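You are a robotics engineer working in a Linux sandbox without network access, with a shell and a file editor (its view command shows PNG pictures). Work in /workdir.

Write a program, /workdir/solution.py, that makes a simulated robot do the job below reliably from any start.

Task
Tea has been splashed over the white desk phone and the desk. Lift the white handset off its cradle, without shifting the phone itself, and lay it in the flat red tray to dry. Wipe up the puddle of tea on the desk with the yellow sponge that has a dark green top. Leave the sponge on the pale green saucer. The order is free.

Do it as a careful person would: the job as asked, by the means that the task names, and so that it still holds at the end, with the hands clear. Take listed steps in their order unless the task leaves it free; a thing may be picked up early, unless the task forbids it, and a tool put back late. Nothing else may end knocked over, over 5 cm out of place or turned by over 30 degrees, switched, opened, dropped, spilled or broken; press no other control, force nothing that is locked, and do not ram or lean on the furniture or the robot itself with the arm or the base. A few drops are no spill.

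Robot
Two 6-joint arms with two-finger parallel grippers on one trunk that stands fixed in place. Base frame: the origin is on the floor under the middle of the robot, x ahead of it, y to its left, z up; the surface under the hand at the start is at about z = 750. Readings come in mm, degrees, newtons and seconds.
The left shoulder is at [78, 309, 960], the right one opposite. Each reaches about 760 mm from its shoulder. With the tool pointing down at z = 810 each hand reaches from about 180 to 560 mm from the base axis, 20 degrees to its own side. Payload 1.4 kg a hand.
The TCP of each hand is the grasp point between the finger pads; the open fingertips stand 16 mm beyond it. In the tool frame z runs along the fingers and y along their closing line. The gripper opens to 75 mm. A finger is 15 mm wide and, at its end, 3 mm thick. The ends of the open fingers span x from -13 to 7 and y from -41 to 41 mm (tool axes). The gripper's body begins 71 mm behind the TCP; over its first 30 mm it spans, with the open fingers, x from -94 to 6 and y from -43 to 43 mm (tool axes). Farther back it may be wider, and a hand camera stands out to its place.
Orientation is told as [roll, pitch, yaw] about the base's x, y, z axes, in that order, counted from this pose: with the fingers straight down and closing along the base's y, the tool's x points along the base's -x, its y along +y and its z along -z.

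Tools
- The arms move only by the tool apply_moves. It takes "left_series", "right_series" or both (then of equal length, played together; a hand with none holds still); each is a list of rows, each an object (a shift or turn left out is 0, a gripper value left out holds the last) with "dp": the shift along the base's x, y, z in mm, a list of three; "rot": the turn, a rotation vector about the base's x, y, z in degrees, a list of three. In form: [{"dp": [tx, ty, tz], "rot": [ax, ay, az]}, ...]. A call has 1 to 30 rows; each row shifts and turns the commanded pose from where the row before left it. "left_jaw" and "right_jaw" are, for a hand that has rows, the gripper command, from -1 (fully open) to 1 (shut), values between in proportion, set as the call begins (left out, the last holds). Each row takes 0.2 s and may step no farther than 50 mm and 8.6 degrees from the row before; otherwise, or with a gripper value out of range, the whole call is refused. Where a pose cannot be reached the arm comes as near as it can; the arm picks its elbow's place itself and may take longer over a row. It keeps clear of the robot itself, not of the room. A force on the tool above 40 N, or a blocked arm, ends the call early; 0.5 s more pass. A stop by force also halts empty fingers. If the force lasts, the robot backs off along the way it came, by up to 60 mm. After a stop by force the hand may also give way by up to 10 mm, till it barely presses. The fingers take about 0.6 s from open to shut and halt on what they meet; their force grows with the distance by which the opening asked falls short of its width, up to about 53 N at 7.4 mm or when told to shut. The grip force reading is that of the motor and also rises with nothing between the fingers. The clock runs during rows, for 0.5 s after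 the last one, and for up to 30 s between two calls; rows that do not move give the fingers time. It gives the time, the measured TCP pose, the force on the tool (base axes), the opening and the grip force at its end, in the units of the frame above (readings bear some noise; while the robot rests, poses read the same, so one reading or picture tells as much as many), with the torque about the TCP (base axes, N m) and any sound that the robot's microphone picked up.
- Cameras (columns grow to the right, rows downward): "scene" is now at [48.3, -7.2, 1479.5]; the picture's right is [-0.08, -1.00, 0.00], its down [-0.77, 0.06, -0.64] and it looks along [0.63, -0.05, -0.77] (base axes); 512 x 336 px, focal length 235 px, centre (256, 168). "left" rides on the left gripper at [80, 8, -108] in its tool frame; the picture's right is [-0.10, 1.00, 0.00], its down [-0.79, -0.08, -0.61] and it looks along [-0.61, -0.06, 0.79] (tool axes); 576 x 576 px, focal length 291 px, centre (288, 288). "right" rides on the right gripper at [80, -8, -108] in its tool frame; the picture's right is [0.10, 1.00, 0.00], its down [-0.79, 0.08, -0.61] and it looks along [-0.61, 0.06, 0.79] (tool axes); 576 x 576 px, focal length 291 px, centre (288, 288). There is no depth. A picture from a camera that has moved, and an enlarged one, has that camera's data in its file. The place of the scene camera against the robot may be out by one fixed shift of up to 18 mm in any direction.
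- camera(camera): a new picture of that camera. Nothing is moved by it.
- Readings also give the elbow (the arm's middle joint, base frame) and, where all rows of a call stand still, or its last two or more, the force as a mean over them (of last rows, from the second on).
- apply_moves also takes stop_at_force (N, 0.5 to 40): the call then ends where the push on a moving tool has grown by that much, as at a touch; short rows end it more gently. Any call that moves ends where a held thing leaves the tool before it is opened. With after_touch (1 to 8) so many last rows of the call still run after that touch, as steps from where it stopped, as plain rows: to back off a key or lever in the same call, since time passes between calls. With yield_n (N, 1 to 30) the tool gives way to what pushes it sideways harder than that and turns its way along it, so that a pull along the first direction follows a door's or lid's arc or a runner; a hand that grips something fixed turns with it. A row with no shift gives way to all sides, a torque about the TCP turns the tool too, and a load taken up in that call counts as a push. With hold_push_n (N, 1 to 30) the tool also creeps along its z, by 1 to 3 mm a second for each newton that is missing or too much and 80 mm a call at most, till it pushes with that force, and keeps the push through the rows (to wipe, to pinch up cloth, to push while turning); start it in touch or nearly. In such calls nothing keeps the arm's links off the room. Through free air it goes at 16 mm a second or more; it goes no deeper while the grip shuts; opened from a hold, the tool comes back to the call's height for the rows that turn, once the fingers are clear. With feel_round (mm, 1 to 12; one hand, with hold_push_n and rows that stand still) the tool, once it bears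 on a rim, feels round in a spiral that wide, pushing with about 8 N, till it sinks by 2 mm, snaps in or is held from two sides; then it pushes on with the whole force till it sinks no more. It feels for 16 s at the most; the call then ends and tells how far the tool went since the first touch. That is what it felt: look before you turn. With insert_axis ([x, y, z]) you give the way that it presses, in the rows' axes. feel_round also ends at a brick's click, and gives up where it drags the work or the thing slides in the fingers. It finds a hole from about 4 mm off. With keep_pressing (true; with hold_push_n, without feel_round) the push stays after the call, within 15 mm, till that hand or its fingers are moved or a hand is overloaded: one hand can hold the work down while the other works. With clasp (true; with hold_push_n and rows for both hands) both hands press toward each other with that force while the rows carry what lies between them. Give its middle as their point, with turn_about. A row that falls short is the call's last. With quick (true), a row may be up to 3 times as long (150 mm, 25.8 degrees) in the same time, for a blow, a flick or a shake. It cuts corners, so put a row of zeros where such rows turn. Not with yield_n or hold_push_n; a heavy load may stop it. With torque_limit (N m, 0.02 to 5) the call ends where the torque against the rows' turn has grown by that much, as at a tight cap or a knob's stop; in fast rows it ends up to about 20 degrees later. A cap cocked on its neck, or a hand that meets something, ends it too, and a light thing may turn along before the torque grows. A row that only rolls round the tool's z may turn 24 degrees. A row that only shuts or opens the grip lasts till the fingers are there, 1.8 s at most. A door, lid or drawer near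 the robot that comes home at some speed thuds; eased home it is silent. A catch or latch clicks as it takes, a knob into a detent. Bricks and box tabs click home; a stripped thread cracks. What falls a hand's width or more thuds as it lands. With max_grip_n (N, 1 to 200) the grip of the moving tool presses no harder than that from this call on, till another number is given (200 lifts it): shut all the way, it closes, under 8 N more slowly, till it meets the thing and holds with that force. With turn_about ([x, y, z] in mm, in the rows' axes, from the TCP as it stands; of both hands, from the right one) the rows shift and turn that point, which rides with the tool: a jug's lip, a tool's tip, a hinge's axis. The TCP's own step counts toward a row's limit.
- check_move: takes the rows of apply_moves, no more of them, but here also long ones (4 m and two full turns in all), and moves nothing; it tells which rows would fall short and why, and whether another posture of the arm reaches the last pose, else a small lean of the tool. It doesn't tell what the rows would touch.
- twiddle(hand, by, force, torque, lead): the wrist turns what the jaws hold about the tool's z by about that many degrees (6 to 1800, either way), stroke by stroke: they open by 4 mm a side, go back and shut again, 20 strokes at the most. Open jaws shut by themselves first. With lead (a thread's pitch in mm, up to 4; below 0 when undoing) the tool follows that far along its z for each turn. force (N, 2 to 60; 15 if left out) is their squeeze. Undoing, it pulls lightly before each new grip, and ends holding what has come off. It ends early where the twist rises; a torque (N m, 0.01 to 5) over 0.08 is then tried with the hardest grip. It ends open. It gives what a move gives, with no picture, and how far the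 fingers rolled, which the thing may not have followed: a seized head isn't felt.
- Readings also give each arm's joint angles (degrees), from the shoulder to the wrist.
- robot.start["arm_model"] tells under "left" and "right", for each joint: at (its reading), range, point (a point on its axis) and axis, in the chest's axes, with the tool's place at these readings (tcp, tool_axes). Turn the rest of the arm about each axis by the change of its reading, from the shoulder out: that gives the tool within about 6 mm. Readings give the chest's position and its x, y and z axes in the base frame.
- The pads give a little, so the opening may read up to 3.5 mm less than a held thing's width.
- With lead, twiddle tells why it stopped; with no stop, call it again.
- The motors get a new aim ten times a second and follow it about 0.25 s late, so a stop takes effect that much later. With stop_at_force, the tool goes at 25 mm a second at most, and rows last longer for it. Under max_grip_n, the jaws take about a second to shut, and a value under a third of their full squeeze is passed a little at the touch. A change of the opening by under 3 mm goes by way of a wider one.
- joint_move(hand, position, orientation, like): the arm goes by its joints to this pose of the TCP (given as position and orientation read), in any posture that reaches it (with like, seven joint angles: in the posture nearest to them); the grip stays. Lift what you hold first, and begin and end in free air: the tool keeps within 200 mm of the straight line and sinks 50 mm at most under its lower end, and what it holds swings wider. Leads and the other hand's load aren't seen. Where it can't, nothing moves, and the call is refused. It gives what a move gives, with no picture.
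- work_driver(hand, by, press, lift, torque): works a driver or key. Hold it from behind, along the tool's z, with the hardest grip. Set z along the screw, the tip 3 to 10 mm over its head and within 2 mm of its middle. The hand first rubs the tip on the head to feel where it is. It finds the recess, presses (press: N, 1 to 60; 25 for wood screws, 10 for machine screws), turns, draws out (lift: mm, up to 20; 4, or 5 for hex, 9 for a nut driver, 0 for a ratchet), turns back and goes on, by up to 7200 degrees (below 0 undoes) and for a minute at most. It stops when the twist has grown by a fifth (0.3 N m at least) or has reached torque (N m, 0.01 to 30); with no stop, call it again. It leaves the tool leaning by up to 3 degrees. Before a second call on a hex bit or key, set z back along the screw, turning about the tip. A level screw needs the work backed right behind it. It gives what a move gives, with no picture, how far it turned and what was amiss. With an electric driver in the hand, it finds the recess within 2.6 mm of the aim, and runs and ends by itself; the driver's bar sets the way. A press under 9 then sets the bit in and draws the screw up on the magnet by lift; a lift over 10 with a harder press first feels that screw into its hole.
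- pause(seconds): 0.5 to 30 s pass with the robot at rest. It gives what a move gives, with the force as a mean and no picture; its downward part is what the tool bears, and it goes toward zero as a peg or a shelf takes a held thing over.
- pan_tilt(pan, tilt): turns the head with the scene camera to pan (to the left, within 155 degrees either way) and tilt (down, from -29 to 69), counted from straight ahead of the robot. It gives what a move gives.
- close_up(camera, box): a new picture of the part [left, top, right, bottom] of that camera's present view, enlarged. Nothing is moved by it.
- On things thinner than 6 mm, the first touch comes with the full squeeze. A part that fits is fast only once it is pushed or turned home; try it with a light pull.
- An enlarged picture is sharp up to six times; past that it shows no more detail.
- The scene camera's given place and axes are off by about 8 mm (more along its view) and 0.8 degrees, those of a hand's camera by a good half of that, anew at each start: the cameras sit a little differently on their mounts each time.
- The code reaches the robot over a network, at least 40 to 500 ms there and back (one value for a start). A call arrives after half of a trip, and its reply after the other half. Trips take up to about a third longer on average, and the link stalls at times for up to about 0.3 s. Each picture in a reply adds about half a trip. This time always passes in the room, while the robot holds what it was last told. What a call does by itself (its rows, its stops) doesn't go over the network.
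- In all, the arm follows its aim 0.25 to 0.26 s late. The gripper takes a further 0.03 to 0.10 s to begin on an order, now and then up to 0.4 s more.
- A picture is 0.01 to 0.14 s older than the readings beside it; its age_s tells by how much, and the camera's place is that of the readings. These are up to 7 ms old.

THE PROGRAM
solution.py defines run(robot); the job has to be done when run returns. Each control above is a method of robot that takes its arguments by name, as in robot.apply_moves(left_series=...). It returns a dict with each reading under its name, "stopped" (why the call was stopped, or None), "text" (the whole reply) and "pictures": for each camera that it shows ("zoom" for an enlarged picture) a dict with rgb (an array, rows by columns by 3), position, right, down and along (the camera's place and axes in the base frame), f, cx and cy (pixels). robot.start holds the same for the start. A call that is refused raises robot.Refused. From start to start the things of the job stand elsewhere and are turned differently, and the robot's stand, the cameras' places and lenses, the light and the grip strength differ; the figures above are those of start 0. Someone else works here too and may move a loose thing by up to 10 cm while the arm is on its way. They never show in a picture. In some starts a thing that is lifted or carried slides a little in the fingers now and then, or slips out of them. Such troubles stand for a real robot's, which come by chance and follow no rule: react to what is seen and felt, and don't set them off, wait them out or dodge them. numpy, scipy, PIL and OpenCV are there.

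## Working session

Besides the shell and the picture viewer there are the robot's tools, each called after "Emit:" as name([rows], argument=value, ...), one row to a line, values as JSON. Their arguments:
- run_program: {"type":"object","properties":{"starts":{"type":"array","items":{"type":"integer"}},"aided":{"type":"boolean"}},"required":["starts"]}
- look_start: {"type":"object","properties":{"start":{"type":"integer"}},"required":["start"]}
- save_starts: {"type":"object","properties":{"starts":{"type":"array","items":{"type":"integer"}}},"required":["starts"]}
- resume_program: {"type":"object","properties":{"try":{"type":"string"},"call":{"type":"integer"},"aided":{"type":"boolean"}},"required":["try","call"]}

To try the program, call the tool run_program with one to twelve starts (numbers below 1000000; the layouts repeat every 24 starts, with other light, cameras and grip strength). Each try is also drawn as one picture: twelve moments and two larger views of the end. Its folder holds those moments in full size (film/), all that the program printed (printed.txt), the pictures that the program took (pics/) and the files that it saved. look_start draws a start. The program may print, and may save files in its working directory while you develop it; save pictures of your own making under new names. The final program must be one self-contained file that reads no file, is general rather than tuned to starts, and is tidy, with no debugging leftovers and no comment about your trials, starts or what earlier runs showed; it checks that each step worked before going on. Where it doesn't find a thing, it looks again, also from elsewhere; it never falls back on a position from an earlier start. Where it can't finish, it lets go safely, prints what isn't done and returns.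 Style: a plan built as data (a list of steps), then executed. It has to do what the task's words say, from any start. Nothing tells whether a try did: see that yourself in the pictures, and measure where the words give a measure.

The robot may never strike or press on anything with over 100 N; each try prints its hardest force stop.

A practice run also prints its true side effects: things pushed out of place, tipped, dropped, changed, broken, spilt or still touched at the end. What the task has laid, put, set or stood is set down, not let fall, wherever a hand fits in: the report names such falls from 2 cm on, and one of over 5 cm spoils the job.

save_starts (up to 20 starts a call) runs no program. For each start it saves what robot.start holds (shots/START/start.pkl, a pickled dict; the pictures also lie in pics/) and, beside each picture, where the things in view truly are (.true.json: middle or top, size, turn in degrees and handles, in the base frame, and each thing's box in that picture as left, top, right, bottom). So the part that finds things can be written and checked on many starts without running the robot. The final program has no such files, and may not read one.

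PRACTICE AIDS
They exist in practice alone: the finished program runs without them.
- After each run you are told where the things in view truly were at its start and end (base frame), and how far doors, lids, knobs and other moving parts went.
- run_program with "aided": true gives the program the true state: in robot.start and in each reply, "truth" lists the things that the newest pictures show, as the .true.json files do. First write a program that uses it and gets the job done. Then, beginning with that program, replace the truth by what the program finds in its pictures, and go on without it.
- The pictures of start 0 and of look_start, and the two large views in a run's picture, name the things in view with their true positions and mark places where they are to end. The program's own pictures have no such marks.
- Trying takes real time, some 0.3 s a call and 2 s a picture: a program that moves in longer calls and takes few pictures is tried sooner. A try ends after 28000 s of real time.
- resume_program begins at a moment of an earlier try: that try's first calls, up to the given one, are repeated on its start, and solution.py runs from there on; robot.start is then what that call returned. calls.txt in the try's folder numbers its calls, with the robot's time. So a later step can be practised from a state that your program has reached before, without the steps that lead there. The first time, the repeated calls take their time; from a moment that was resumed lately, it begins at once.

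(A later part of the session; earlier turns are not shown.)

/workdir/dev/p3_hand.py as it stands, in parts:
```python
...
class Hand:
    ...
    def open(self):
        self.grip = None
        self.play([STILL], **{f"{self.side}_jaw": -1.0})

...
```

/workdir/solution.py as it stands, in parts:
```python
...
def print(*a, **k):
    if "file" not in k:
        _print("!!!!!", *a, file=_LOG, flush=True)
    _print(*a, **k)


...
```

```bash
cd /workdir && cat dev/p4_job.py
```

```text
# ---------------------------------------------------------------- picking and placing

@dataclass(frozen=True)
class Grip:
    """How a thing is taken: the TCP in the axes of its spot, the hand's lean, the squeeze,
    the finger gaps that mean it is held, the height from which the hand goes down, and how
    far it may then be off to the side."""
    thing: Thing
    at: tuple
    lean: float
    force: float
    gaps: tuple
    hover: float
    play: float = 1.8
    roll: float = 0.0

    def pose(self, spot, height=0.0):
        height += 28.0 * abs(np.sin(np.radians(self.roll)))
        return Pose(spot.to_base(self.at) + height * UP, spot.yaw, self.lean, self.roll)

    @property
    def load_corners(self):
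        """The corners of a box round the held thing, in the tool's axes."""
        level = Pose(np.array(self.at), 0.0, self.lean)
        return (screen_of(self.thing, Spot(np.zeros(3), 0.0)) - level.place) @ level.axes


SPONGE_GRIP = Grip(SPONGE, (-3.0, 0.0, 26.0), 28.0, 11.0, (18.0, 62.0), 32.0)
HANDSET_GRIP = Grip(HANDSET, (-4.0, 0.0, 30.0), 25.0, 30.0, (13.0, 50.0), 38.0, play=4.0)
# On the phone the handset slopes, and is placed by its middle. It is gripped high, above the side rails.
SLOPING_GRIP = Grip(HANDSET, (-8.0, 0.0, 17.6), 28.0, 30.0, (26.0, 42.0), 38.0)
LEVELLED_GRIP = replace(SLOPING_GRIP, at=(-4.0, 0.0, 35.0), lean=SLOPING_GRIP.lean - FACE_SLOPE)
# Each new try at it is shifted, in case it sits on the cradle's ledge or the height was misjudged.
SEAT_SHIFTS = ((0.0, 0.0, 0.0), (-17.0, 0.0, 1.0), (-15.0, 0.0, -7.0))
LEANING_HEIGHT = 39.0       # of the handset's middle, with one end on the phone and one on the desk
CARRY_HEIGHT = 30.0
LANE_WIDTH = 30.0
# In each holder's axes: where the soft arm is sent for the load to come down in its middle,
# and from where the load leaves the holder in view.
BEDS = {SAUCER: (-4.0, 0.0, SAUCER_TOP - DESK_Z), TRAY: (8.0, 3.0, TRAY_BED - DESK_Z)}
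LOOKOUTS = {SAUCER: (8.0, 58.0, 38.0), TRAY: (-44.0, 0.0, 32.0)}
# How far from its expected spot a hand believes to see a thing. On the left much else is white.
LEEWAYS = {"left": 40.0, "right": 130.0}


def facing(hand, thing, spot):
    """The spot, read in the direction that suits the hand. Near the trunk, the saucer is met side-on."""
    if thing is SAUCER:
        return Spot(spot.place, np.interp(spot.place[0], (260.0, 370.0), (-80.0, 0.0)))
    inward = 10.0 if hand.side == "right" else -10.0
    return Spot(spot.place, nearest_yaw(spot.yaw, hand.bearing(spot.place) + inward))


def reaching_grip(hand, grip, spot):
    """The grip as it has to be at the spot, or None: upright near the trunk if the hand is still
    empty, and far from the shoulder rolled toward that as little as will do."""
    if not hand.grip and not grip.pose(spot).shifted([-10.0, 0.0, -8.0]).clears_trunk:
        grip = replace(grip, lean=0.0, at=(0.0, 0.0, grip.at[2]))
    bearing = hand.bearing(spot.place)
    for roll in np.sign(bearing - spot.yaw) * np.arange(abs(grip.roll), 29.0, 4.0):
        rolled = replace(grip, roll=roll)
        if hand.reaches(rolled.pose(spot, 50.0).shifted(20.0 * heading(bearing))):
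            return rolled
    return None


def screen_of(thing, spot):
    """The corners of a box that is sure to contain the thing."""
    top = max(solid[:, 2].max() for solid in thing.solids)
    return spot.to_base(rounded_box(thing.size[0] + 10.0, thing.size[1] + 10.0, 10.0, -3.0, top + 4.0))


def clearance(spot, size, footprints):
    """The least distance from a footprint to the others, each a spot and a size."""
    points = spot.to_base(np.dstack(np.meshgrid(*[np.linspace(-side / 2, side / 2, 13) for side in size], 0.0)))
    return min((box_distance(other.to_local(points), extent).min() for other, extent in footprints), default=np.inf)


def finder(hand, thing):
    """A function that finds the thing in the hand's view near where it was, facing the same way."""
    def find(view, last):
        spot = find_thing(view, thing, area_round(last.place, LEEWAYS[hand.side]))
        if spot and thing is SAUCER:
            return facing(hand, thing, spot)
        return spot and Spot(spot.place, nearest_yaw(spot.yaw, last.yaw))
    return find


def look_about(hand, find, spot):
    """Measure a spot anew from where the hand is, or else from a little higher and to either side."""
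    here = hand.aim
    for side in (0.0, 25.0, -25.0):
        if side:
            hand.move(here.shifted(side * heading(here.yaw + 90.0) + 15.0 * UP))
        seen = find(hand.look(), spot)
        if seen:
            return seen
    raise Trouble(f"the {hand.side} hand does not see what it was sent to")


def line_up(hand, grip, spot, offset, find, tolerance):
    """Hover at an offset from a spot (in its axes), measuring it anew until the hand is within the
    tolerance (along, across, up, yaw), which widens with every look as the joints have play.

    Gives the grip that reaches the spot, and the spot as last measured."""
    def wanted():
        return grip.pose(Spot(spot.to_base(offset), spot.yaw))

    for slack in np.linspace(1.0, 2.5, 7):
        grip = reaching_grip(hand, grip, spot)
        if grip is None:
            raise Trouble(f"the {hand.side} hand does not reach what it was sent to")
        hand.hover_at(wanted())
        spot = look_about(hand, find, spot)
        miss = np.abs(np.r_[(wanted().place - hand.pose.place) @ turn(z=spot.yaw), spot.yaw - hand.pose.yaw])
        if np.all(miss < slack * np.array(tolerance)):
            return grip, spot
    raise Trouble(f"the {hand.side} hand does not come to rest in line")


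def approach(hand, grip, spot, find):
    """Line up above a thing, from afar and then from near. Gives what `line_up` gives."""
    back = np.clip(spot.place[0] - 270.0, 0.0, 40.0)
    afar = 90.0 * UP - back * heading(hand.bearing(spot.place) - spot.yaw)
    _, spot = line_up(hand, grip, spot, afar, find, (25.0, 25.0, 20.0, 10.0))
    return line_up(hand, grip, spot, grip.hover * UP, find, (3.0 + grip.play, grip.play, 6.0, 2.5))


def take_hold(hand, grip, spot):
    """From above a thing: go down round it, shut the fingers and lift it."""
    if hand.sink_to(grip.pose(spot)) > 9.0:
        raise Trouble(f"the fingers met something above the {grip.thing.name}")
    hand.shut(replace(grip, roll=0.0))
    hand.lift(CARRY_HEIGHT - 4.0)


def set_down(hand, pose):
    """Lower the load to about this pose until it is borne, let go of it and rise clear.

    The soft sponge is borne at the first sign of a touch; the handset has to stop the hand."""
    borne = 1.5 if hand.grip.thing is SPONGE else 7.5
    for depth in np.arange(4.0, 35.0, 5.0):
        if hand.sink_to(pose.shifted(-depth * UP)) > borne:
            break
    hand.open()
    hand.lift(40.0)


# ---------------------------------------------------------------- what the robot knows

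PARKED = {"left": Pose(np.array([230.0, 420.0, 1010.0]), 20.0, 0.0),
          "right": Pose(np.array([230.0, -420.0, 1010.0]), -20.0, 0.0)}
HEAD_POSES = ((-6.0, 58.0), (-22.0, 52.0), (12.0, 52.0))
SHARED_AREA = (340.0, 421.0, -160.0, 161.0)     # both arms can pick things up here
HANDIEST_PLACE, EASY_REACH = (380.0, -20.0), 520.0


class Job:
    """The robot and what it has last seen of the desk."""

    def __init__(self, robot):
        self.robot = robot
        self.left, self.right = Hand(robot, "left"), Hand(robot, "right")
        self.head_pose, self.head_shift = None, np.zeros(3)
        self.first_views = {}
        self.phone = self.puddle = None
        self.tea = np.empty((0, 3))
        self.spots = {}
        self.loose_things = {SPONGE, SAUCER, TRAY}      # the handset joins them once a hand has gone for it
        self.seat_shifts = cycle(SEAT_SHIFTS)

    @property
    def first_view(self):
        """What the head saw at the outset when it was turned as it is now."""
        view = self.first_views[self.head_pose]
        return replace(view, place=view.place + self.head_shift)

    def park(self, hand):
        parked = PARKED[hand.side]
        if np.linalg.norm(hand.pose.place - parked.place) > 30.0:
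            bearing = hand.bearing(hand.pose.place)
            hand.move(Pose(np.r_[SHOULDERS[hand.side], 1000.0] + 230.0 * heading(bearing), bearing, 8.0), parked)

    def overview(self, area, head_pose=HEAD_POSES[0]):
        """An enlarged picture of a part of the desk, with the empty hands out of the way."""
        for hand in (self.left, self.right):
            if not hand.grip:
                self.park(hand)
        if head_pose != self.head_pose:
            self.robot.pan_tilt(pan=head_pose[0], tilt=head_pose[1])
            self.head_pose = head_pose
        view = View.of(self.robot.camera(camera="scene")["pictures"]["scene"], self.head_shift)
        corners = view.project([[x, y, z] for x in area[:2] for y in area[2:] for z in (DESK_Z, DESK_Z + 50.0)])
        box = np.clip(np.r_[corners.min(axis=0), corners.max(axis=0)], 0, view.rgb.shape[1::-1] * 2)
        zoom = self.robot.close_up(camera="scene", box=[int(edge) for edge in box])["pictures"]["zoom"]
        return View.of(zoom, self.head_shift)

    def take_stock(self, *wanted):
        """Find the things on the desk afresh; look in other directions for wanted ones that are missing.

        A thing that does not show keeps its last known spot, where a hand will look for it."""
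        found = set()
        for head_pose in HEAD_POSES:
            view = self.overview(WORK_AREA, head_pose)
            self.phone = find_phone(view, self.phone) or self.phone
            for thing in self.loose_things - found:
                spot = find_thing(view, thing, before=self.first_view if thing is HANDSET else None)
                if spot:
                    self.spots[thing] = spot
                    found.add(thing)
            if found >= self.loose_things.intersection(wanted):
                return

    def spot_of(self, thing):
        if thing not in self.spots:
            self.take_stock(thing)
        if thing not in self.spots:
            raise Trouble(f"the {thing.name} is not to be seen")
        return self.spots[thing]

    def footprints(self, *but):
        """The footprints of the phone and of the other things on the desk."""
        return [(self.phone.carrying(HOUSING), HOUSING_SIZE)] + [
            (spot, thing.size) for thing, spot in self.spots.items() if thing not in but]

    def steer_clear(self, hand, goal):
        """Loads are carried low. If the straight way to a spot grazes something tall, go round it half way."""
        def spot_at(numbers):
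            return Spot(np.r_[numbers[:2], DESK_Z], numbers[2])

        def cost(via):
            way = np.vstack([np.linspace(start, via, 8), np.linspace(via, end, 8)])
            gaps = np.array([clearance(spot_at(point), grip.thing.size, tall) for point in way])
            return np.maximum(20.0 - gaps, 0.0).sum() + 0.03 * np.linalg.norm(via - half_way)

        grip = hand.grip
        tall = self.footprints(grip.thing, SAUCER, TRAY)
        start, end = np.r_[hand.pose.place[:2], hand.pose.yaw], np.r_[goal.place[:2], goal.yaw]
        half_way = (start + end) / 2
        bends = [half_way + [x, y, 0.0] for x in (0, -30, -60) for y in range(-90, 91, 30)]
        bends = [bend for bend in bends if grip.pose(spot_at(bend), CARRY_HEIGHT).clears_trunk]
        via = min([half_way, *bends], key=cost)
        if via is not half_way:
            hand.move(grip.pose(spot_at(via), CARRY_HEIGHT + 5.0))

    def place(self, hand, holder):
        """Measure a holder from beside it, carry the load over it and set that down.

        If a last look from above shows the holder somewhere else, it is measured anew."""
        find, seen = finder(hand, holder), facing(hand, holder, self.spot_of(holder))
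        self.steer_clear(hand, Spot(seen.to_base(LOOKOUTS[holder]), seen.yaw))
        for _ in range(2):
            grip, spot = line_up(hand, hand.grip, seen, LOOKOUTS[holder], find, (22.0, 22.0, 15.0, 12.0))
            bed = Spot(spot.to_base(BEDS[holder]), spot.yaw)
            hand.hover_at(grip.pose(bed, 22.0))
            seen = find(hand.look(), spot)
            if seen is None or np.linalg.norm((seen.place - spot.place)[:2]) < 35.0:
                break
        set_down(hand, grip.pose(bed))
        self.spots[holder] = self.spots[grip.thing] = spot

    def put_aside(self, hand):
        """Lay the hand's load on a free, dry patch of the desk that both hands reach."""
        grip, footprints = hand.grip, self.footprints(hand.grip.thing)
        if len(self.tea):
            footprints.append((Spot(self.tea.mean(axis=0), 0.0), np.ptp(self.tea, axis=0)[:2]))
        places = level_grid(SHARED_AREA, DESK_Z, 10.0).reshape(-1, 3)
        places = places[np.linalg.norm(places[:, :2] - SHOULDERS[hand.side], axis=1) < EASY_REACH]
        places = sorted(places, key=lambda place: np.linalg.norm(place[:2] - HANDIEST_PLACE))
        spot = max((Spot(place, 0.0) for place in places),
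                   key=lambda spot: min(clearance(spot, grip.thing.size, footprints), 35.0))
        self.steer_clear(hand, spot)
        hand.move(grip.pose(spot, CARRY_HEIGHT))
        hand.hover_at(grip.pose(spot, 15.0))
        set_down(hand, grip.pose(spot))
        self.spots[grip.thing] = spot

    def note_trouble(self, trouble):
        print(f"Trouble: {trouble}")
        if isinstance(trouble, Loss):
            self.spots[trouble.thing] = trouble.spot

    def recover(self):
        """After trouble: lay down what is held, open the hands and raise them."""
        for hand in (self.left, self.right):
            try:
                if hand.grip:
                    hand.lift(10.0)
                    self.put_aside(hand)
            except Trouble as trouble:
                self.note_trouble(trouble)
            hand.let_go()


# ---------------------------------------------------------------- the steps

def survey(job):
    """Find the phone and the puddle, and bring the head's view into line with the right arm."""
    job.first_views = {head_pose: job.overview(WORK_AREA, head_pose) for head_pose in HEAD_POSES}
    for view in job.first_views.values():
        job.phone = find_phone(view)
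        puddle = job.phone and find_puddle(view, job.phone)
        if puddle is not None:
            break
    else:
        raise Trouble("the phone with its puddle is not to be seen")
    hand, middle = job.right, puddle.mean(axis=0)
    yaw = hand.bearing(middle)
    for height, lean in ((65.0, 22.0), (90.0, 26.0), (60.0, 30.0)):
        hand.move(Pose(middle + height * UP - 15.0 * heading(yaw), yaw, lean))
        shift = puddle_shift(hand.look(), puddle)
        if shift is not None:
            job.head_shift = shift
            break
    job.puddle = job.tea = puddle + job.head_shift


def is_surveyed(job):
    return job.puddle is not None


def take(job, hand, grip):
    """Pick a thing up from its last known spot, which is forgotten whether that works or not.

    An upright hand does not reach far, so what had to be taken that way is laid out and taken anew."""
    thing = grip.thing
    spot = facing(hand, thing, job.spot_of(thing))
    del job.spots[thing]
    take_hold(hand, *approach(hand, grip, spot, finder(hand, thing)))
    if hand.grip.lean != grip.lean:
        job.put_aside(hand)
        take(job, hand, grip)


def take_sponge(job):
    hand = job.right
    if not hand.grip:
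        job.take_stock(SPONGE, SAUCER)
        take(job, hand, SPONGE_GRIP)


def strokes_over(tea, yaw, footprints):
    """The sponge's first and last spot for each of the strokes, side by side, that cover the tea.

    Every stroke pulls toward the arm, and begins where the sponge is clear of other things."""
    frame = Spot(np.r_[tea.mean(axis=0)[:2], DESK_Z], yaw)
    along, across, _ = frame.to_local(tea).T
    lanes = int(np.ptp(across) / LANE_WIDTH) + 1
    strokes = []
    for side in (across.min() + across.max()) / 2 + LANE_WIDTH * (np.arange(lanes) - (lanes - 1) / 2):
        reached = along[np.abs(across - side) < LANE_WIDTH]
        if len(reached):
            spots = [Spot(frame.to_base([ahead, side, 0.0]), yaw)
                     for ahead in np.arange(reached.max() - 5.0, reached.min() - 40.0, -2.0)]
            spots = [spot for spot in spots if clearance(spot, SPONGE.size, footprints) > 20.0
                     and SPONGE_GRIP.pose(spot).clears_trunk]
            strokes += [(spots[0], spots[-1])] if spots else []
    return strokes


def wipe(job):
    take_sponge(job)
    hand = job.right
    for first, last in strokes_over(job.tea, hand.bearing(job.tea.mean(axis=0)), job.footprints(SPONGE)):
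        job.steer_clear(hand, first)
        hand.hover_at(SPONGE_GRIP.pose(first, 18.0))
        hand.sink_to(SPONGE_GRIP.pose(first, -3.0))
        hand.move(hand.aim.shifted(last.place - first.place), step=10.0, slack=60.0)
        hand.move(replace(hand.aim, place=hand.pose.place + CARRY_HEIGHT * UP))


def is_dry(job):
    hand, middle = job.right, job.puddle.mean(axis=0)
    if hand.grip:
        hand.move(SPONGE_GRIP.pose(Spot(middle + [-20.0, -230.0, 0.0], 20.0), CARRY_HEIGHT + 5.0))
    job.tea = tea_left(job.overview(area_round(middle, 160.0)), job.puddle)
    return len(job.tea) == 0


def rest_sponge(job):
    take_sponge(job)
    job.place(job.right, SAUCER)


def is_sponge_on_saucer(job):
    if job.right.grip:
        return False
    area = area_round(job.spot_of(SAUCER).place, 150.0)
    view = job.overview(area)
    sponge = find_thing(view, SPONGE, area, SAUCER_TOP)
    return sponge is not None and saucer_offset(view, sponge) < 14.0


def handset_seat(job):
    """The handset's middle and direction in the phone's axes; None if it lies clear of the phone.

    On the phone it does not show, unless it has slid down and has one end on the desk."""
    seen = job.spots.get(HANDSET)
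    if seen is None:
        return CRADLE
    head = job.first_view.place
    ray = seen.place + HANDSET.level * UP - head
    middle = job.phone.to_local(head + ray * (DESK_Z + LEANING_HEIGHT - head[2]) / ray[2])
    seat = Spot(middle, nearest_yaw(seen.yaw - job.phone.yaw, 0.0))
    if clearance(seat, HANDSET.size, [(HOUSING, HOUSING_SIZE)]) > 0.0:
        return None
    return seat if middle[0] < -25.0 else CRADLE


def lift_off_phone(job, seat):
    """Line up over the cradle, where the keypad is in view, and go on from there to the handset's seat.
    Lift the handset, then draw it back off the phone, keeping away from the keys."""
    def find(view, _):
        phone = find_phone(view, job.phone)
        return phone and phone.carrying(CRADLE)

    hand, phone_axes = job.left, turn(z=job.phone.yaw)
    grip, spot = approach(hand, SLOPING_GRIP, job.phone.carrying(CRADLE), find)
    middle = seat.to_base(next(job.seat_shifts))
    if np.any(middle != CRADLE.place):
        spot = Spot(spot.place + phone_axes @ (middle - CRADLE.place), spot.yaw + seat.yaw)
        hand.hover_at(grip.pose(spot, grip.hover))
    job.spots.pop(HANDSET, None)
    try:
        take_hold(hand, grip, spot)
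        back = phone_axes @ [-165.0 - middle[0], 0.0, 47.0 - middle[2]]
        hand.move(replace(hand.aim, lean=LEVELLED_GRIP.lean).shifted(back))
    except Loss as loss:
        raise Trouble(f"{loss} at the phone") from loss
    hand.grip = LEVELLED_GRIP
    hand.move(hand.aim.at_height(DESK_Z + CARRY_HEIGHT + LEVELLED_GRIP.at[2]))


def hand_over(job):
    """The left hand lays the handset where the right hand can take it."""
    hand, seat = job.left, handset_seat(job)
    job.loose_things.add(HANDSET)
    hand.move(Pose(np.array([300.0, job.phone.carrying(CRADLE).place[1], 960.0]), job.phone.yaw, 10.0))
    if seat:
        lift_off_phone(job, seat)
    else:
        take(job, hand, HANDSET_GRIP)
    job.put_aside(hand)


def is_handset_off_phone(job):
    job.take_stock(HANDSET)
    return handset_seat(job) is None


def is_handset_in_reach(job):
    hand, seen = job.right, job.spots[HANDSET]
    farther = Spot(seen.place + 15.0 * heading(hand.bearing(seen.place)), seen.yaw)
    return reaching_grip(hand, HANDSET_GRIP, facing(hand, HANDSET, farther)) is not None


def lay_handset(job):
    if not (is_handset_off_phone(job) and is_handset_in_reach(job)):
        hand_over(job)
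        job.take_stock(HANDSET)
    take(job, job.right, HANDSET_GRIP)
    job.place(job.right, TRAY)


def is_handset_in_tray(job):
    area = area_round(job.spot_of(TRAY).place, 180.0)
    view = job.overview(area)
    handset = find_thing(view, HANDSET, area, TRAY_BED, before=job.first_view)
    tray = handset and find_thing(replace(view, screens=(screen_of(HANDSET, handset),)), TRAY, area)
    if not tray:
        return False
    corners = handset.to_base(rounded_box(*HANDSET.size, HANDSET.radius, 0.0, 0.0))
    return box_distance(tray.to_local(corners), TRAY.size).max() < -7.0


# ---------------------------------------------------------------- the plan

@dataclass(frozen=True)
class Step:
    goal: str
    act: Callable
    is_done: Callable
    tries: int
    vital: bool = False     # without it, the later steps cannot be tried


PLAN = [
    Step("find the phone and the puddle", survey, is_surveyed, 2, vital=True),
    Step("wipe up the tea", wipe, is_dry, 4),
    Step("leave the sponge on the saucer", rest_sponge, is_sponge_on_saucer, 4),
    Step("lift the handset off its cradle", hand_over, is_handset_off_phone, 4),
    Step("lay the handset in the tray", lay_handset, is_handset_in_tray, 4),
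]


def carry_out(job, step):
    """Act until the step's check holds; tells whether it came to that."""
    for tries_left in range(step.tries, -1, -1):
        try:
            if step.is_done(job):
                return True
            if tries_left:
                step.act(job)
        except (Trouble, job.robot.Refused) as trouble:
            job.note_trouble(trouble)
            job.recover()
    return False


def undone_steps(job):
    """Carry out the plan; gives the steps that are not done."""
    undone = []
    for number, step in enumerate(PLAN):
        if not carry_out(job, step):
            if step.vital:
                return PLAN[number:]
            undone.append(step)
    return undone


def run(robot):
    job = Job(robot)
    undone_steps(job)
    undone = undone_steps(job)      # the second pass checks that all still holds, and mends what does not
    if undone:
        job.recover()
    for step in undone:
        print("Not done:", step.goal)
```

```bash
cd /workdir && cat dev/shim.py dev/mk.sh; ls runs | tail -20; cat dev/t16.py
```

```text
# ---- development shim
import pickle as _pickle, time as _time
np.set_printoptions(precision=1, suppress=True, linewidth=200)
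_LOG = open("log.txt", "w")
_TRUTH = {}
_N = [0]


def say(*a):
    print(*a, file=_LOG, flush=True)


def _tr(r):
    out = []
    for t in r.get("truth") or []:
        n = t["name"]
        if n in ("sponge", "saucer", "void card tray", "cordless phone handset", "desk phone five key") or "spill" in n or "tea" in n:
            _TRUTH[n] = t
            out.append(f"{n.split()[-1]}={t.get('centre')}" + (f" y{t['yaw']} t{t.get('tilt')}" if "yaw" in t and n != "saucer" else "") + (f" top{t['top_z']}" if "top_z" in t else ""))
    return " ".join(out)


class _Spy:
    def __init__(self, robot):
        self._r = robot
        self.start = robot.start
        self.Refused = robot.Refused
        self.n = 0
        _tr(robot.start)

    def __getattr__(self, name):
        f = getattr(self._r, name)

        def call(**kw):
            self.n += 1
            _N[0] = self.n
            try:
                r = f(**kw)
            except Exception as e:
                say(self.n, name, "REFUSED", e)
                raise
            short = {k: (f"{len(v)}r {np.sum([x.get('dp', [0, 0, 0]) for x in v], axis=0)}" if k.endswith("series") else v) for k, v in kw.items()}
            line = f"{self.n} {name} " + " ".join(f"{k}={v}" for k, v in short.items())
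            for h in ("left", "right"):
                if h + "_series" in kw and h + "_position" in r:
                    e = Rotation.from_euler("xyz", r[h + "_orientation"], degrees=True).as_euler("ZXY", degrees=True)
                    line += f" -> t{r['time']} {np.array(r[h + '_position'])} {np.array([e[0], -e[2], e[1]])} F{r[h + '_contact_force']} gap{r[h + '_finger_gap']} f{r[h + '_finger_force']}"
            if r.get("stopped"):
                line += " STOP " + str(r["stopped"])
            extra = [l for l in r.get("text", "").splitlines() if not l.startswith(("time", "left_", "right_", "chest", "head", "right joints", "left joints")) and l.strip()]
            if name in ("apply_moves", "check_move") and extra:
                line += " TEXT " + " | ".join(extra)[:400]
            if name in ("camera", "close_up"):
                line += " " + _tr(r)
            say(line)
            return r
        return call


def _traced(name):
    f = globals()[name]

    def g(*a, **k):
        r = f(*a, **k)
        if name in ("find_thing", "find_phone", "find_puddle", "tea_left", "puddle_shift", "saucer_offset"):
            def flat(x):
                if isinstance(x, View):
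                    return ("View", cv2.imencode(".png", x.rgb.astype(np.uint8))[1].tobytes(), x.place, x.axes, x.focal, x.centre, x.pivot, x.screens)
                if isinstance(x, Spot):
                    return ("Spot", x.place, x.yaw)
                return ("Thing", x.name) if isinstance(x, Thing) else x
            with open("finds.pkl", "ab") as out:
                _pickle.dump(dict(fn=name, n=_N[0], a=[flat(x) for x in a], k={q: flat(x) for q, x in k.items()}, r=flat(r), truth=dict(_TRUTH)), out)
        tag = " ".join(x.name for x in a if isinstance(x, Thing))
        say("     ", name, tag, (r.place, round(r.yaw, 1)) if isinstance(r, Spot) else (f"{len(r)} pts {r.mean(0)}" if isinstance(r, np.ndarray) and r.ndim == 2 and len(r) else r))
        return r
    globals()[name] = g


for _n in ("find_thing", "find_phone", "find_puddle", "puddle_shift", "saucer_offset", "tea_left", "has_moved"):
    if _n in globals():
        _traced(_n)
_run = run
_co = carry_out


def carry_out(job, step):
    say("=====", step.goal)
    r = _co(job, step)
    say("===== result", r)
    return r


_print = print


def print(*a, **k):
    if "file" not in k:
        _print("!!!!!", *a, file=_LOG, flush=True)
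    _print(*a, **k)


def run(robot):
    _run(_Spy(robot))


_open = Hand.open


def _open_logged(self):
    if self.grip and _TRUTH:
        self.robot.camera(camera=self.side)
        say("      RELEASE", self.grip.thing.name, self.side)
    _open(self)


Hand.open = _open_logged
#!/bin/bash
# usage: mk.sh parts... ; builds solution.py with the shim
cd /workdir; cat dev/p1_see.py dev/p2_desk.py dev/p3_hand.py "$@" dev/shim.py > solution.py; python3 -c "import ast;ast.parse(open('solution.py').read())"
022_start13
022_start19
022_start20
022_start21
022_start22
023_start1
023_start23
023_start6
023_start7
023_start8
024_start25
024_start29
024_start42
024_start44
024_start47
025_start50
025_start51
025_start53
025_start58
025_start64
# hand finds without load, grouped by run
from fk import *
import multiprocessing as mp
cv2.setNumThreads(1)
name=sys.argv[1]
def one(d):
    r=S.find_thing(*d['a'],**d['k']); t=d['truth'][TN[name]]; c=np.array(t['centre'],float)
    return d['run'],d['n'],tuple(c),(None if r is None else np.r_[(r.place-c)[:2],r.place[2]-750,(S.nearest_yaw(r.yaw,t['yaw']+90)-t['yaw']-90) if 'yaw' in t else r.yaw]),d['a'][0].pivot[2]
if __name__=='__main__':
    sel=[r for r in runs() if len(sys.argv)<3 or any(r.startswith(a) for a in sys.argv[2:])]
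    with mp.Pool(2) as p: res=p.map(one,[d for run in sel for d in finds(run,'find_thing',name,True)])
    g={}
    for run,n,c,e,z in res: g.setdefault((run,c),[]).append((n,e,z))
    for k,v in g.items():
        print(k[0],np.array(k[1]),' '.join(f"{n}{'^' if z>845 else ''}:"+('None' if e is None else '(%d,%d,%d)'%tuple(np.round(e[:3]))) for n,e,z in v))
```

```bash
cd /workdir && timeout 500 python3 dev/t16.py saucer 024 025 2>&1 | tail -30; timeout 60 python3 -m pyflakes --version
```

```text
024_start25 [ 409. -453.  756.] 58:(3,0,-4) 61:(-1,-1,-2)
024_start29 [ 456. -403.  756.] 80:(2,1,-7) 83:(-2,-1,-3) 231:(2,1,-6) 234:(-2,0,-3)
024_start42 [ 432. -419.  756.] 57:(2,2,-8) 60:(-4,2,-3)
024_start44 [ 378. -273.  756.] 62:(-1,5,-1) 65:None
024_start47 [ 509. -374.  756.] 57:(4,0,3) 60:(4,-3,0)
025_start50 [ 393. -300.  756.] 57:(2,5,6) 60:(4,0,2)
025_start51 [ 324. -397.  756.] 57:(2,-2,3) 60:(6,-9,1)
025_start53 [ 456. -403.  756.] 85:(2,1,-6) 88:(-3,0,-3)
025_start58 [ 454. -325.  756.] 62:(1,0,-4) 65:(-1,-1,-2)
025_start64 [ 529. -276.  756.] 57:(2,0,-5) 60:(0,-1,-1)
python3.13: No module named pyflakes
```

```bash
cd /workdir && timeout 550 python3 dev/t16.py handset 024 025 2>&1 | tail -40
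```

```text
024_start25 [395.   7. 768.] 173^:(7,-11,-4) 177:(10,-6,-3)
024_start29 [361. -60. 768.] 136^:(15,-12,-7) 140:(11,-10,-6)
024_start42 [382.  22. 768.] 122^:(6,-18,-10)
024_start42 [439.  -2. 768.] 126:(10,-6,-5) 130:(19,-9,-7) 134:(16,-9,-7)
024_start44 [384.  15. 768.] 121^:(-5,1,-3) 125:(-1,6,0)
024_start47 [381.   9. 768.] 109^:(-6,1,-3) 113:(3,6,-1) 117:(4,6,0)
025_start50 [378.   2. 768.] 116^:(-10,7,-1) 129^:(-5,7,-2)
025_start50 [332. -53. 768.] 133:(2,12,0) 137:(4,9,3)
025_start51 [382.  15. 768.] 115^:(-3,10,-1) 119:(3,14,0)
025_start53 [385. -52. 768.] 150^:(5,-13,-6) 154:(8,-9,-5)
025_start53 [378. -62. 768.] 172^:(2,-15,-5) 176:(9,-9,-6) 180:(7,-7,-5)
025_start58 [382.   0. 768.] 117^:(-3,-11,-6) 121:(2,-3,0) 125:(6,-7,-3)
025_start64 [384.  14. 768.] 114^:(2,-7,-5) 118:(6,-1,-3)
```

```bash
cd /workdir && cat dev/p1_see.py dev/p2_desk.py dev/p3_hand.py dev/p4_job.py > solution.py && cat > dev/lint.py <<'EOF'
import ast, re, collections
src=open('/workdir/solution.py').read()
tree=ast.parse(src)
names=collections.Counter()
for n in ast.walk(tree):
    if isinstance(n,ast.Name) and isinstance(n.ctx,ast.Load): names[n.id]+=1
    if isinstance(n,ast.Attribute) and isinstance(n.ctx,ast.Load): names[n.attr]+=1
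for n in ast.walk(tree):
    if isinstance(n,(ast.FunctionDef,ast.ClassDef)) and not names[n.name] and not n.name.startswith('__'): print('unused def',n.name)
    if isinstance(n,ast.Name) and isinstance(n.ctx,ast.Store) and not names[n.id] and n.id!='_': print('unused name',n.id,n.lineno)
    if isinstance(n,ast.Attribute) and isinstance(n.ctx,ast.Store) and not names[n.attr]: print('unused attr',n.attr,n.lineno)
    if isinstance(n,(ast.Import,ast.ImportFrom)):
        for a in n.names:
            if not names[a.asname or a.name]: print('unused import',a.name)
    if isinstance(n,ast.FunctionDef):
        loads={m.id for m in ast.walk(n) if isinstance(m,ast.Name) and isinstance(m.ctx,ast.Load)}
        for m in ast.walk(n):
            if isinstance(m,ast.Name) and isinstance(m.ctx,ast.Store) and m.id not in loads and m.id!='_': print('unused local',n.name,m.id)
        for a in n.args.args:
            if a.arg not in loads and a.arg not in('_','self'): print('unused arg',n.name,a.arg)
for i,l in enumerate(src.splitlines(),1):
    if len(l)>120: print('long',i,len(l))
    if re.search(r'truth|open\(|pickle|debug|trial|\bstart \d',l): print('check',i,l)
print(len(src.splitlines()),'lines')
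EOF
python3 dev/lint.py; md5sum solution.py; cp solution.py dev/final_v1.py
```

```text
unused def run
check 640     def open(self):
check 650         self.open()
check 827     hand.open()
1210 lines
236200ccebb0ba2bdedfb14daecaa50f  solution.py
```

Emit:
run_program(starts=[1008,1009,1010,1011,1012])

```text
start 1008: the program ran to its end; ended at 232 s after 150 calls; force stops 0; side effects: none; picture: runs/026_start1008/film.png
truly, at the start (base frame, mm): cordless phone handset middle [569.0, 225.0, 811.0], turned -87.0 degrees; void card tray bed top [600.0, -120.0, 754.0], turned -90.0 degrees; sponge middle [474.0, -108.0, 766.0]; saucer middle [477.0, -310.0, 756.0], turned 61.0 degrees; white printer scanner lid middle [570.0, 558.0, 921.0], turned to -0.0 degrees (shut 0.0, open 80.0); white printer middle [568.0, 578.0, 841.0], turned -178.0 degrees; void card tray middle [600.0, -120.0, 756.0], turned -90.0 degrees; desk phone hash key middle [518.0, 105.0, 784.0], slid to -0.0 (shut 0.0, open 2.0); desk phone star key middle [516.0, 147.0, 783.0], slid to -0.0 (shut 0.0, open 2.0); desk phone nine key middle [537.0, 106.0, 788.0], slid to -0.0 (shut 0.0, open 2.0); desk phone seven key middle [535.0, 148.0, 787.0], slid to -0.0 (shut 0.0, open 2.0); desk phone six key middle [556.0, 107.0, 792.0], slid to -0.0 (shut 0.0, open 2.0); desk phone zero key middle [517.0, 126.0, 783.0], slid to -0.0 (shut 0.0, open 2.0); desk phone four key middle [553.0, 149.0, 791.0], slid to -0.0 (shut 0.0, open 2.0); desk phone eight key middle [536.0, 127.0, 788.0], slid to -0.0 (shut 0.0, open 2.0); desk phone three key middle [575.0, 109.0, 797.0], slid to -0.0 (shut 0.0, open 2.0)
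truly, at the end (base frame, mm): cordless phone handset middle [596.0, -121.0, 772.0], turned 0.0 degrees; void card tray bed top [600.0, -120.0, 754.0], turned -90.0 degrees; sponge middle [480.0, -306.0, 778.0]; saucer middle [477.0, -310.0, 756.0], turned 61.0 degrees; white printer scanner lid middle [570.0, 558.0, 921.0], turned to -0.0 degrees (shut 0.0, open 80.0); white printer middle [568.0, 578.0, 841.0], turned -178.0 degrees; desk phone star key middle [516.0, 147.0, 783.0], slid to -0.0 (shut 0.0, open 2.0)
truly, parts that move: white printer scanner lid turns from 0 (shut) to 80 (open) degrees: -0 at the start, -0 to -0 on the way, -0 at the end; desk phone hash key slides from 0 (shut) to 2 (open) mm: -0 at the start, -0 to -0 on the way, -0 at the end; desk phone star key slides from 0 (shut) to 2 (open) mm: -0 at the start, -0 to -0 on the way, -0 at the end; desk phone nine key slides from 0 (shut) to 2 (open) mm: -0 at the start, -0 to -0 on the way, -0 at the end; desk phone seven key slides from 0 (shut) to 2 (open) mm: -0 at the start, -0 to -0 on the way, -0 at the end; desk phone six key slides from 0 (shut) to 2 (open) mm: -0 at the start, -0 to -0 on the way, -0 at the end; desk phone zero key slides from 0 (shut) to 2 (open) mm: -0 at the start, -0 to -0 on the way, -0 at the end; desk phone four key slides from 0 (shut) to 2 (open) mm: -0 at the start, -0 to -0 on the way, -0 at the end

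start 1009: the program ran to its end; ended at 182 s after 145 calls; force stops 0; side effects: none; picture: runs/026_start1009/film.png
truly, at the start (base frame, mm): cordless phone handset middle [569.0, 175.0, 811.0], turned -87.0 degrees; void card tray bed top [600.0, -170.0, 754.0], turned -90.0 degrees; sponge middle [466.0, -146.0, 766.0]; saucer middle [409.0, -453.0, 756.0], turned -31.0 degrees; white printer scanner lid middle [570.0, 508.0, 921.0], turned to -0.0 degrees (shut 0.0, open 80.0); white printer middle [568.0, 528.0, 841.0], turned -178.0 degrees; void card tray middle [600.0, -170.0, 756.0], turned -90.0 degrees; desk phone hash key middle [518.0, 55.0, 784.0], slid to -0.0 (shut 0.0, open 2.0); desk phone nine key middle [537.0, 56.0, 788.0], slid to -0.0 (shut 0.0, open 2.0); desk phone zero key middle [517.0, 76.0, 783.0], slid to -0.0 (shut 0.0, open 2.0); desk phone six key middle [556.0, 57.0, 792.0], slid to -0.0 (shut 0.0, open 2.0); desk phone eight key middle [536.0, 77.0, 788.0], slid to -0.0 (shut 0.0, open 2.0); desk phone star key middle [516.0, 97.0, 783.0], slid to -0.0 (shut 0.0, open 2.0); desk phone three key middle [575.0, 59.0, 797.0], slid to -0.0 (shut 0.0, open 2.0); desk phone five key middle [555.0, 78.0, 792.0], slid to -0.0 (shut 0.0, open 2.0); desk phone seven key middle [535.0, 98.0, 787.0], slid to -0.0 (shut 0.0, open 2.0)
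truly, at the end (base frame, mm): cordless phone handset middle [595.0, -168.0, 772.0], turned 0.0 degrees; void card tray bed top [600.0, -170.0, 754.0], turned -90.0 degrees; sponge middle [413.0, -454.0, 778.0]; saucer middle [409.0, -453.0, 756.0], turned -31.0 degrees; white printer scanner lid middle [570.0, 508.0, 921.0], turned to -0.0 degrees (shut 0.0, open 80.0); white printer middle [568.0, 528.0, 841.0], turned -178.0 degrees; gift box cord handle middle [422.0, -805.0, 891.0], turned to 138.0 degrees (shut -25.0, open 138.0)
truly, parts that move: white printer scanner lid turns from 0 (shut) to 80 (open) degrees: -0 at the start, -0 to -0 on the way, -0 at the end; desk phone hash key slides from 0 (shut) to 2 (open) mm: -0 at the start, -0 to -0 on the way, -0 at the end; desk phone nine key slides from 0 (shut) to 2 (open) mm: -0 at the start, -0 to -0 on the way, -0 at the end; desk phone zero key slides from 0 (shut) to 2 (open) mm: -0 at the start, -0 to -0 on the way, -0 at the end; desk phone six key slides from 0 (shut) to 2 (open) mm: -0 at the start, -0 to -0 on the way, -0 at the end; desk phone eight key slides from 0 (shut) to 2 (open) mm: -0 at the start, -0 to -0 on the way, -0 at the end; desk phone star key slides from 0 (shut) to 2 (open) mm: -0 at the start, -0 to -0 on the way, -0 at the end; desk phone three key slides from 0 (shut) to 2 (open) mm: -0 at the start, -0 to -0 on the way, -0 at the end

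start 1010: the program ran to its end; ended at 201 s after 150 calls; force stops 0; side effects: none; picture: runs/026_start1010/film.png
truly, at the start (base frame, mm): cordless phone handset middle [569.0, 275.0, 811.0], turned -87.0 degrees; void card tray bed top [600.0, -70.0, 754.0], turned -90.0 degrees; sponge middle [388.0, -154.0, 766.0]; saucer middle [393.0, -300.0, 756.0], turned 56.0 degrees; white printer scanner lid middle [570.0, 608.0, 921.0], turned to -0.0 degrees (shut 0.0, open 80.0); white printer middle [568.0, 628.0, 841.0], turned -178.0 degrees; desk phone star key middle [516.0, 197.0, 783.0], slid to -0.0 (shut 0.0, open 2.0); desk phone seven key middle [535.0, 198.0, 787.0], slid to -0.0 (shut 0.0, open 2.0); desk phone four key middle [553.0, 199.0, 791.0], slid to -0.0 (shut 0.0, open 2.0); white printer cord middle [689.0, 408.0, 762.0]; desk phone zero key middle [517.0, 176.0, 783.0], slid to -0.0 (shut 0.0, open 2.0); desk phone one key middle [572.0, 201.0, 796.0], slid to -0.0 (shut 0.0, open 2.0); desk phone eight key middle [536.0, 177.0, 788.0], slid to -0.0 (shut 0.0, open 2.0); desk phone middle [578.0, 210.0, 787.0], turned -87.0 degrees; desk phone five key middle [555.0, 178.0, 792.0], slid to -0.0 (shut 0.0, open 2.0); desk phone hash key middle [518.0, 155.0, 784.0], slid to -0.0 (shut 0.0, open 2.0)
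truly, at the end (base frame, mm): cordless phone handset middle [602.0, -72.0, 772.0], turned -1.0 degrees; void card tray bed top [600.0, -70.0, 754.0], turned -90.0 degrees; sponge middle [395.0, -297.0, 778.0]; saucer middle [393.0, -300.0, 756.0], turned 56.0 degrees; gift box cord handle middle [422.0, -705.0, 891.0], turned to 138.0 degrees (shut -25.0, open 138.0); white printer scanner lid middle [570.0, 608.0, 921.0], turned to -0.0 degrees (shut 0.0, open 80.0); white printer middle [568.0, 628.0, 841.0], turned -178.0 degrees; desk phone star key middle [515.0, 196.0, 783.0], slid to -0.0 (shut 0.0, open 2.0); gift box middle [485.0, -706.0, 838.0], turned -91.0 degrees; desk phone seven key middle [534.0, 198.0, 787.0], slid to -0.0 (shut 0.0, open 2.0); desk phone zero key middle [517.0, 175.0, 784.0], slid to -0.0 (shut 0.0, open 2.0); desk phone four key middle [553.0, 199.0, 792.0], slid to -0.0 (shut 0.0, open 2.0); desk phone eight key middle [536.0, 177.0, 788.0], slid to -0.0 (shut 0.0, open 2.0); desk phone hash key middle [518.0, 155.0, 784.0], slid to -0.0 (shut 0.0, open 2.0)
truly, parts that move: white printer scanner lid turns from 0 (shut) to 80 (open) degrees: -0 at the start, -0 to -0 on the way, -0 at the end; desk phone star key slides from 0 (shut) to 2 (open) mm: -0 at the start, -0 to -0 on the way, -0 at the end; desk phone seven key slides from 0 (shut) to 2 (open) mm: -0 at the start, -0 to -0 on the way, -0 at the end; desk phone four key slides from 0 (shut) to 2 (open) mm: -0 at the start, -0 to -0 on the way, -0 at the end; desk phone zero key slides from 0 (shut) to 2 (open) mm: -0 at the start, -0 to -0 on the way, -0 at the end; desk phone one key slides from 0 (shut) to 2 (open) mm: -0 at the start, -0 to -0 on the way, -0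 at the end; desk phone eight key slides from 0 (shut) to 2 (open) mm: -0 at the start, -0 to -0 on the way, -0 at the end; desk phone five key slides from 0 (shut) to 2 (open) mm: -0 at the start, -0 to -0 on the way, -0 at the end

start 1011: the program ran to its end; ended at 208 s after 155 calls; force stops 0; side effects: none; picture: runs/026_start1011/film.png
truly, at the start (base frame, mm): cordless phone handset middle [569.0, 225.0, 811.0], turned -87.0 degrees; void card tray bed top [600.0, -120.0, 754.0], turned -90.0 degrees; sponge middle [341.0, -88.0, 766.0]; saucer middle [324.0, -397.0, 756.0], turned -134.0 degrees; white printer scanner lid middle [570.0, 558.0, 921.0], turned to -0.0 degrees (shut 0.0, open 80.0); white printer middle [568.0, 578.0, 841.0], turned -178.0 degrees; void card tray middle [600.0, -120.0, 756.0], turned -90.0 degrees; desk phone star key middle [516.0, 147.0, 783.0], slid to -0.0 (shut 0.0, open 2.0); desk phone seven key middle [535.0, 148.0, 787.0], slid to -0.0 (shut 0.0, open 2.0); desk phone hash key middle [518.0, 105.0, 784.0], slid to -0.0 (shut 0.0, open 2.0); desk phone zero key middle [517.0, 126.0, 783.0], slid to -0.0 (shut 0.0, open 2.0); desk phone four key middle [553.0, 149.0, 791.0], slid to -0.0 (shut 0.0, open 2.0); desk phone nine key middle [537.0, 106.0, 788.0], slid to -0.0 (shut 0.0, open 2.0); desk phone eight key middle [536.0, 127.0, 788.0], slid to -0.0 (shut 0.0, open 2.0); desk phone one key middle [572.0, 151.0, 796.0], slid to -0.0 (shut 0.0, open 2.0)
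truly, at the end (base frame, mm): cordless phone handset middle [598.0, -114.0, 772.0], turned 1.0 degrees; void card tray bed top [598.0, -120.0, 754.0], turned -90.0 degrees; sponge middle [326.0, -391.0, 778.0]; saucer middle [324.0, -397.0, 756.0], turned -134.0 degrees; white printer scanner lid middle [570.0, 558.0, 921.0], turned to -0.0 degrees (shut 0.0, open 80.0); white printer middle [568.0, 578.0, 841.0], turned -178.0 degrees; gift box cord handle middle [422.0, -755.0, 891.0], turned to 138.0 degrees (shut -25.0, open 138.0); desk phone star key middle [516.0, 147.0, 783.0], slid to -0.0 (shut 0.0, open 2.0)
truly, parts that move: white printer scanner lid turns from 0 (shut) to 80 (open) degrees: -0 at the start, -0 to -0 on the way, -0 at the end; desk phone star key slides from 0 (shut) to 2 (open) mm: -0 at the start, -0 to -0 on the way, -0 at the end; desk phone seven key slides from 0 (shut) to 2 (open) mm: -0 at the start, -0 to -0 on the way, -0 at the end; desk phone hash key slides from 0 (shut) to 2 (open) mm: -0 at the start, -0 to -0 on the way, -0 at the end; desk phone zero key slides from 0 (shut) to 2 (open) mm: -0 at the start, -0 to -0 on the way, -0 at the end; desk phone four key slides from 0 (shut) to 2 (open) mm: -0 at the start, -0 to -0 on the way, -0 at the end; desk phone nine key slides from 0 (shut) to 2 (open) mm: -0 at the start, -0 to -0 on the way, -0 at the end; desk phone eight key slides from 0 (shut) to 2 (open) mm: -0 at the start, -0 to -0 on the way, -0 at the end

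start 1012: the program ran to its end; ended at 210 s after 164 calls; force stops 0; side effects: none; picture: runs/026_start1012/film.png
truly, at the start (base frame, mm): cordless phone handset middle [569.0, 225.0, 811.0], turned -87.0 degrees; void card tray bed top [600.0, -120.0, 754.0], turned -90.0 degrees; sponge middle [299.0, -159.0, 766.0]; saucer middle [361.0, -312.0, 756.0], turned -47.0 degrees; white printer scanner lid middle [570.0, 558.0, 921.0], turned to -0.0 degrees (shut 0.0, open 80.0); white printer middle [568.0, 578.0, 841.0], turned -178.0 degrees; void card tray middle [600.0, -120.0, 756.0], turned -90.0 degrees; desk phone hash key middle [518.0, 105.0, 784.0], slid to -0.0 (shut 0.0, open 2.0); desk phone nine key middle [537.0, 106.0, 788.0], slid to -0.0 (shut 0.0, open 2.0); desk phone star key middle [516.0, 147.0, 783.0], slid to -0.0 (shut 0.0, open 2.0); desk phone zero key middle [517.0, 126.0, 783.0], slid to -0.0 (shut 0.0, open 2.0); desk phone seven key middle [535.0, 148.0, 787.0], slid to -0.0 (shut 0.0, open 2.0); desk phone six key middle [556.0, 107.0, 792.0], slid to -0.0 (shut 0.0, open 2.0); desk phone eight key middle [536.0, 127.0, 788.0], slid to -0.0 (shut 0.0, open 2.0); desk phone four key middle [553.0, 149.0, 791.0], slid to -0.0 (shut 0.0, open 2.0); desk phone three key middle [575.0, 109.0, 797.0], slid to -0.0 (shut 0.0, open 2.0)
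truly, at the end (base frame, mm): cordless phone handset middle [607.0, -119.0, 772.0], turned 1.0 degrees; void card tray bed top [600.0, -120.0, 754.0], turned -90.0 degrees; sponge middle [361.0, -314.0, 778.0]; saucer middle [361.0, -312.0, 756.0], turned -47.0 degrees; white printer scanner lid middle [570.0, 558.0, 921.0], turned to -0.0 degrees (shut 0.0, open 80.0); white printer middle [568.0, 578.0, 841.0], turned -178.0 degrees
truly, parts that move: white printer scanner lid turns from 0 (shut) to 80 (open) degrees: -0 at the start, -0 to -0 on the way, -0 at the end; desk phone hash key slides from 0 (shut) to 2 (open) mm: -0 at the start, -0 to -0 on the way, -0 at the end; desk phone nine key slides from 0 (shut) to 2 (open) mm: -0 at the start, -0 to -0 on the way, -0 at the end; desk phone star key slides from 0 (shut) to 2 (open) mm: -0 at the start, -0 to -0 on the way, -0 at the end; desk phone zero key slides from 0 (shut) to 2 (open) mm: -0 at the start, -0 to -0 on the way, -0 at the end; desk phone seven key slides from 0 (shut) to 2 (open) mm: -0 at the start, -0 to -0 on the way, -0 at the end; desk phone six key slides from 0 (shut) to 2 (open) mm: -0 at the start, -0 to -0 on the way, -0 at the end; desk phone eight key slides from 0 (shut) to 2 (open) mm: -0 at the start, -0 to -0 on the way, -0 at the end
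```

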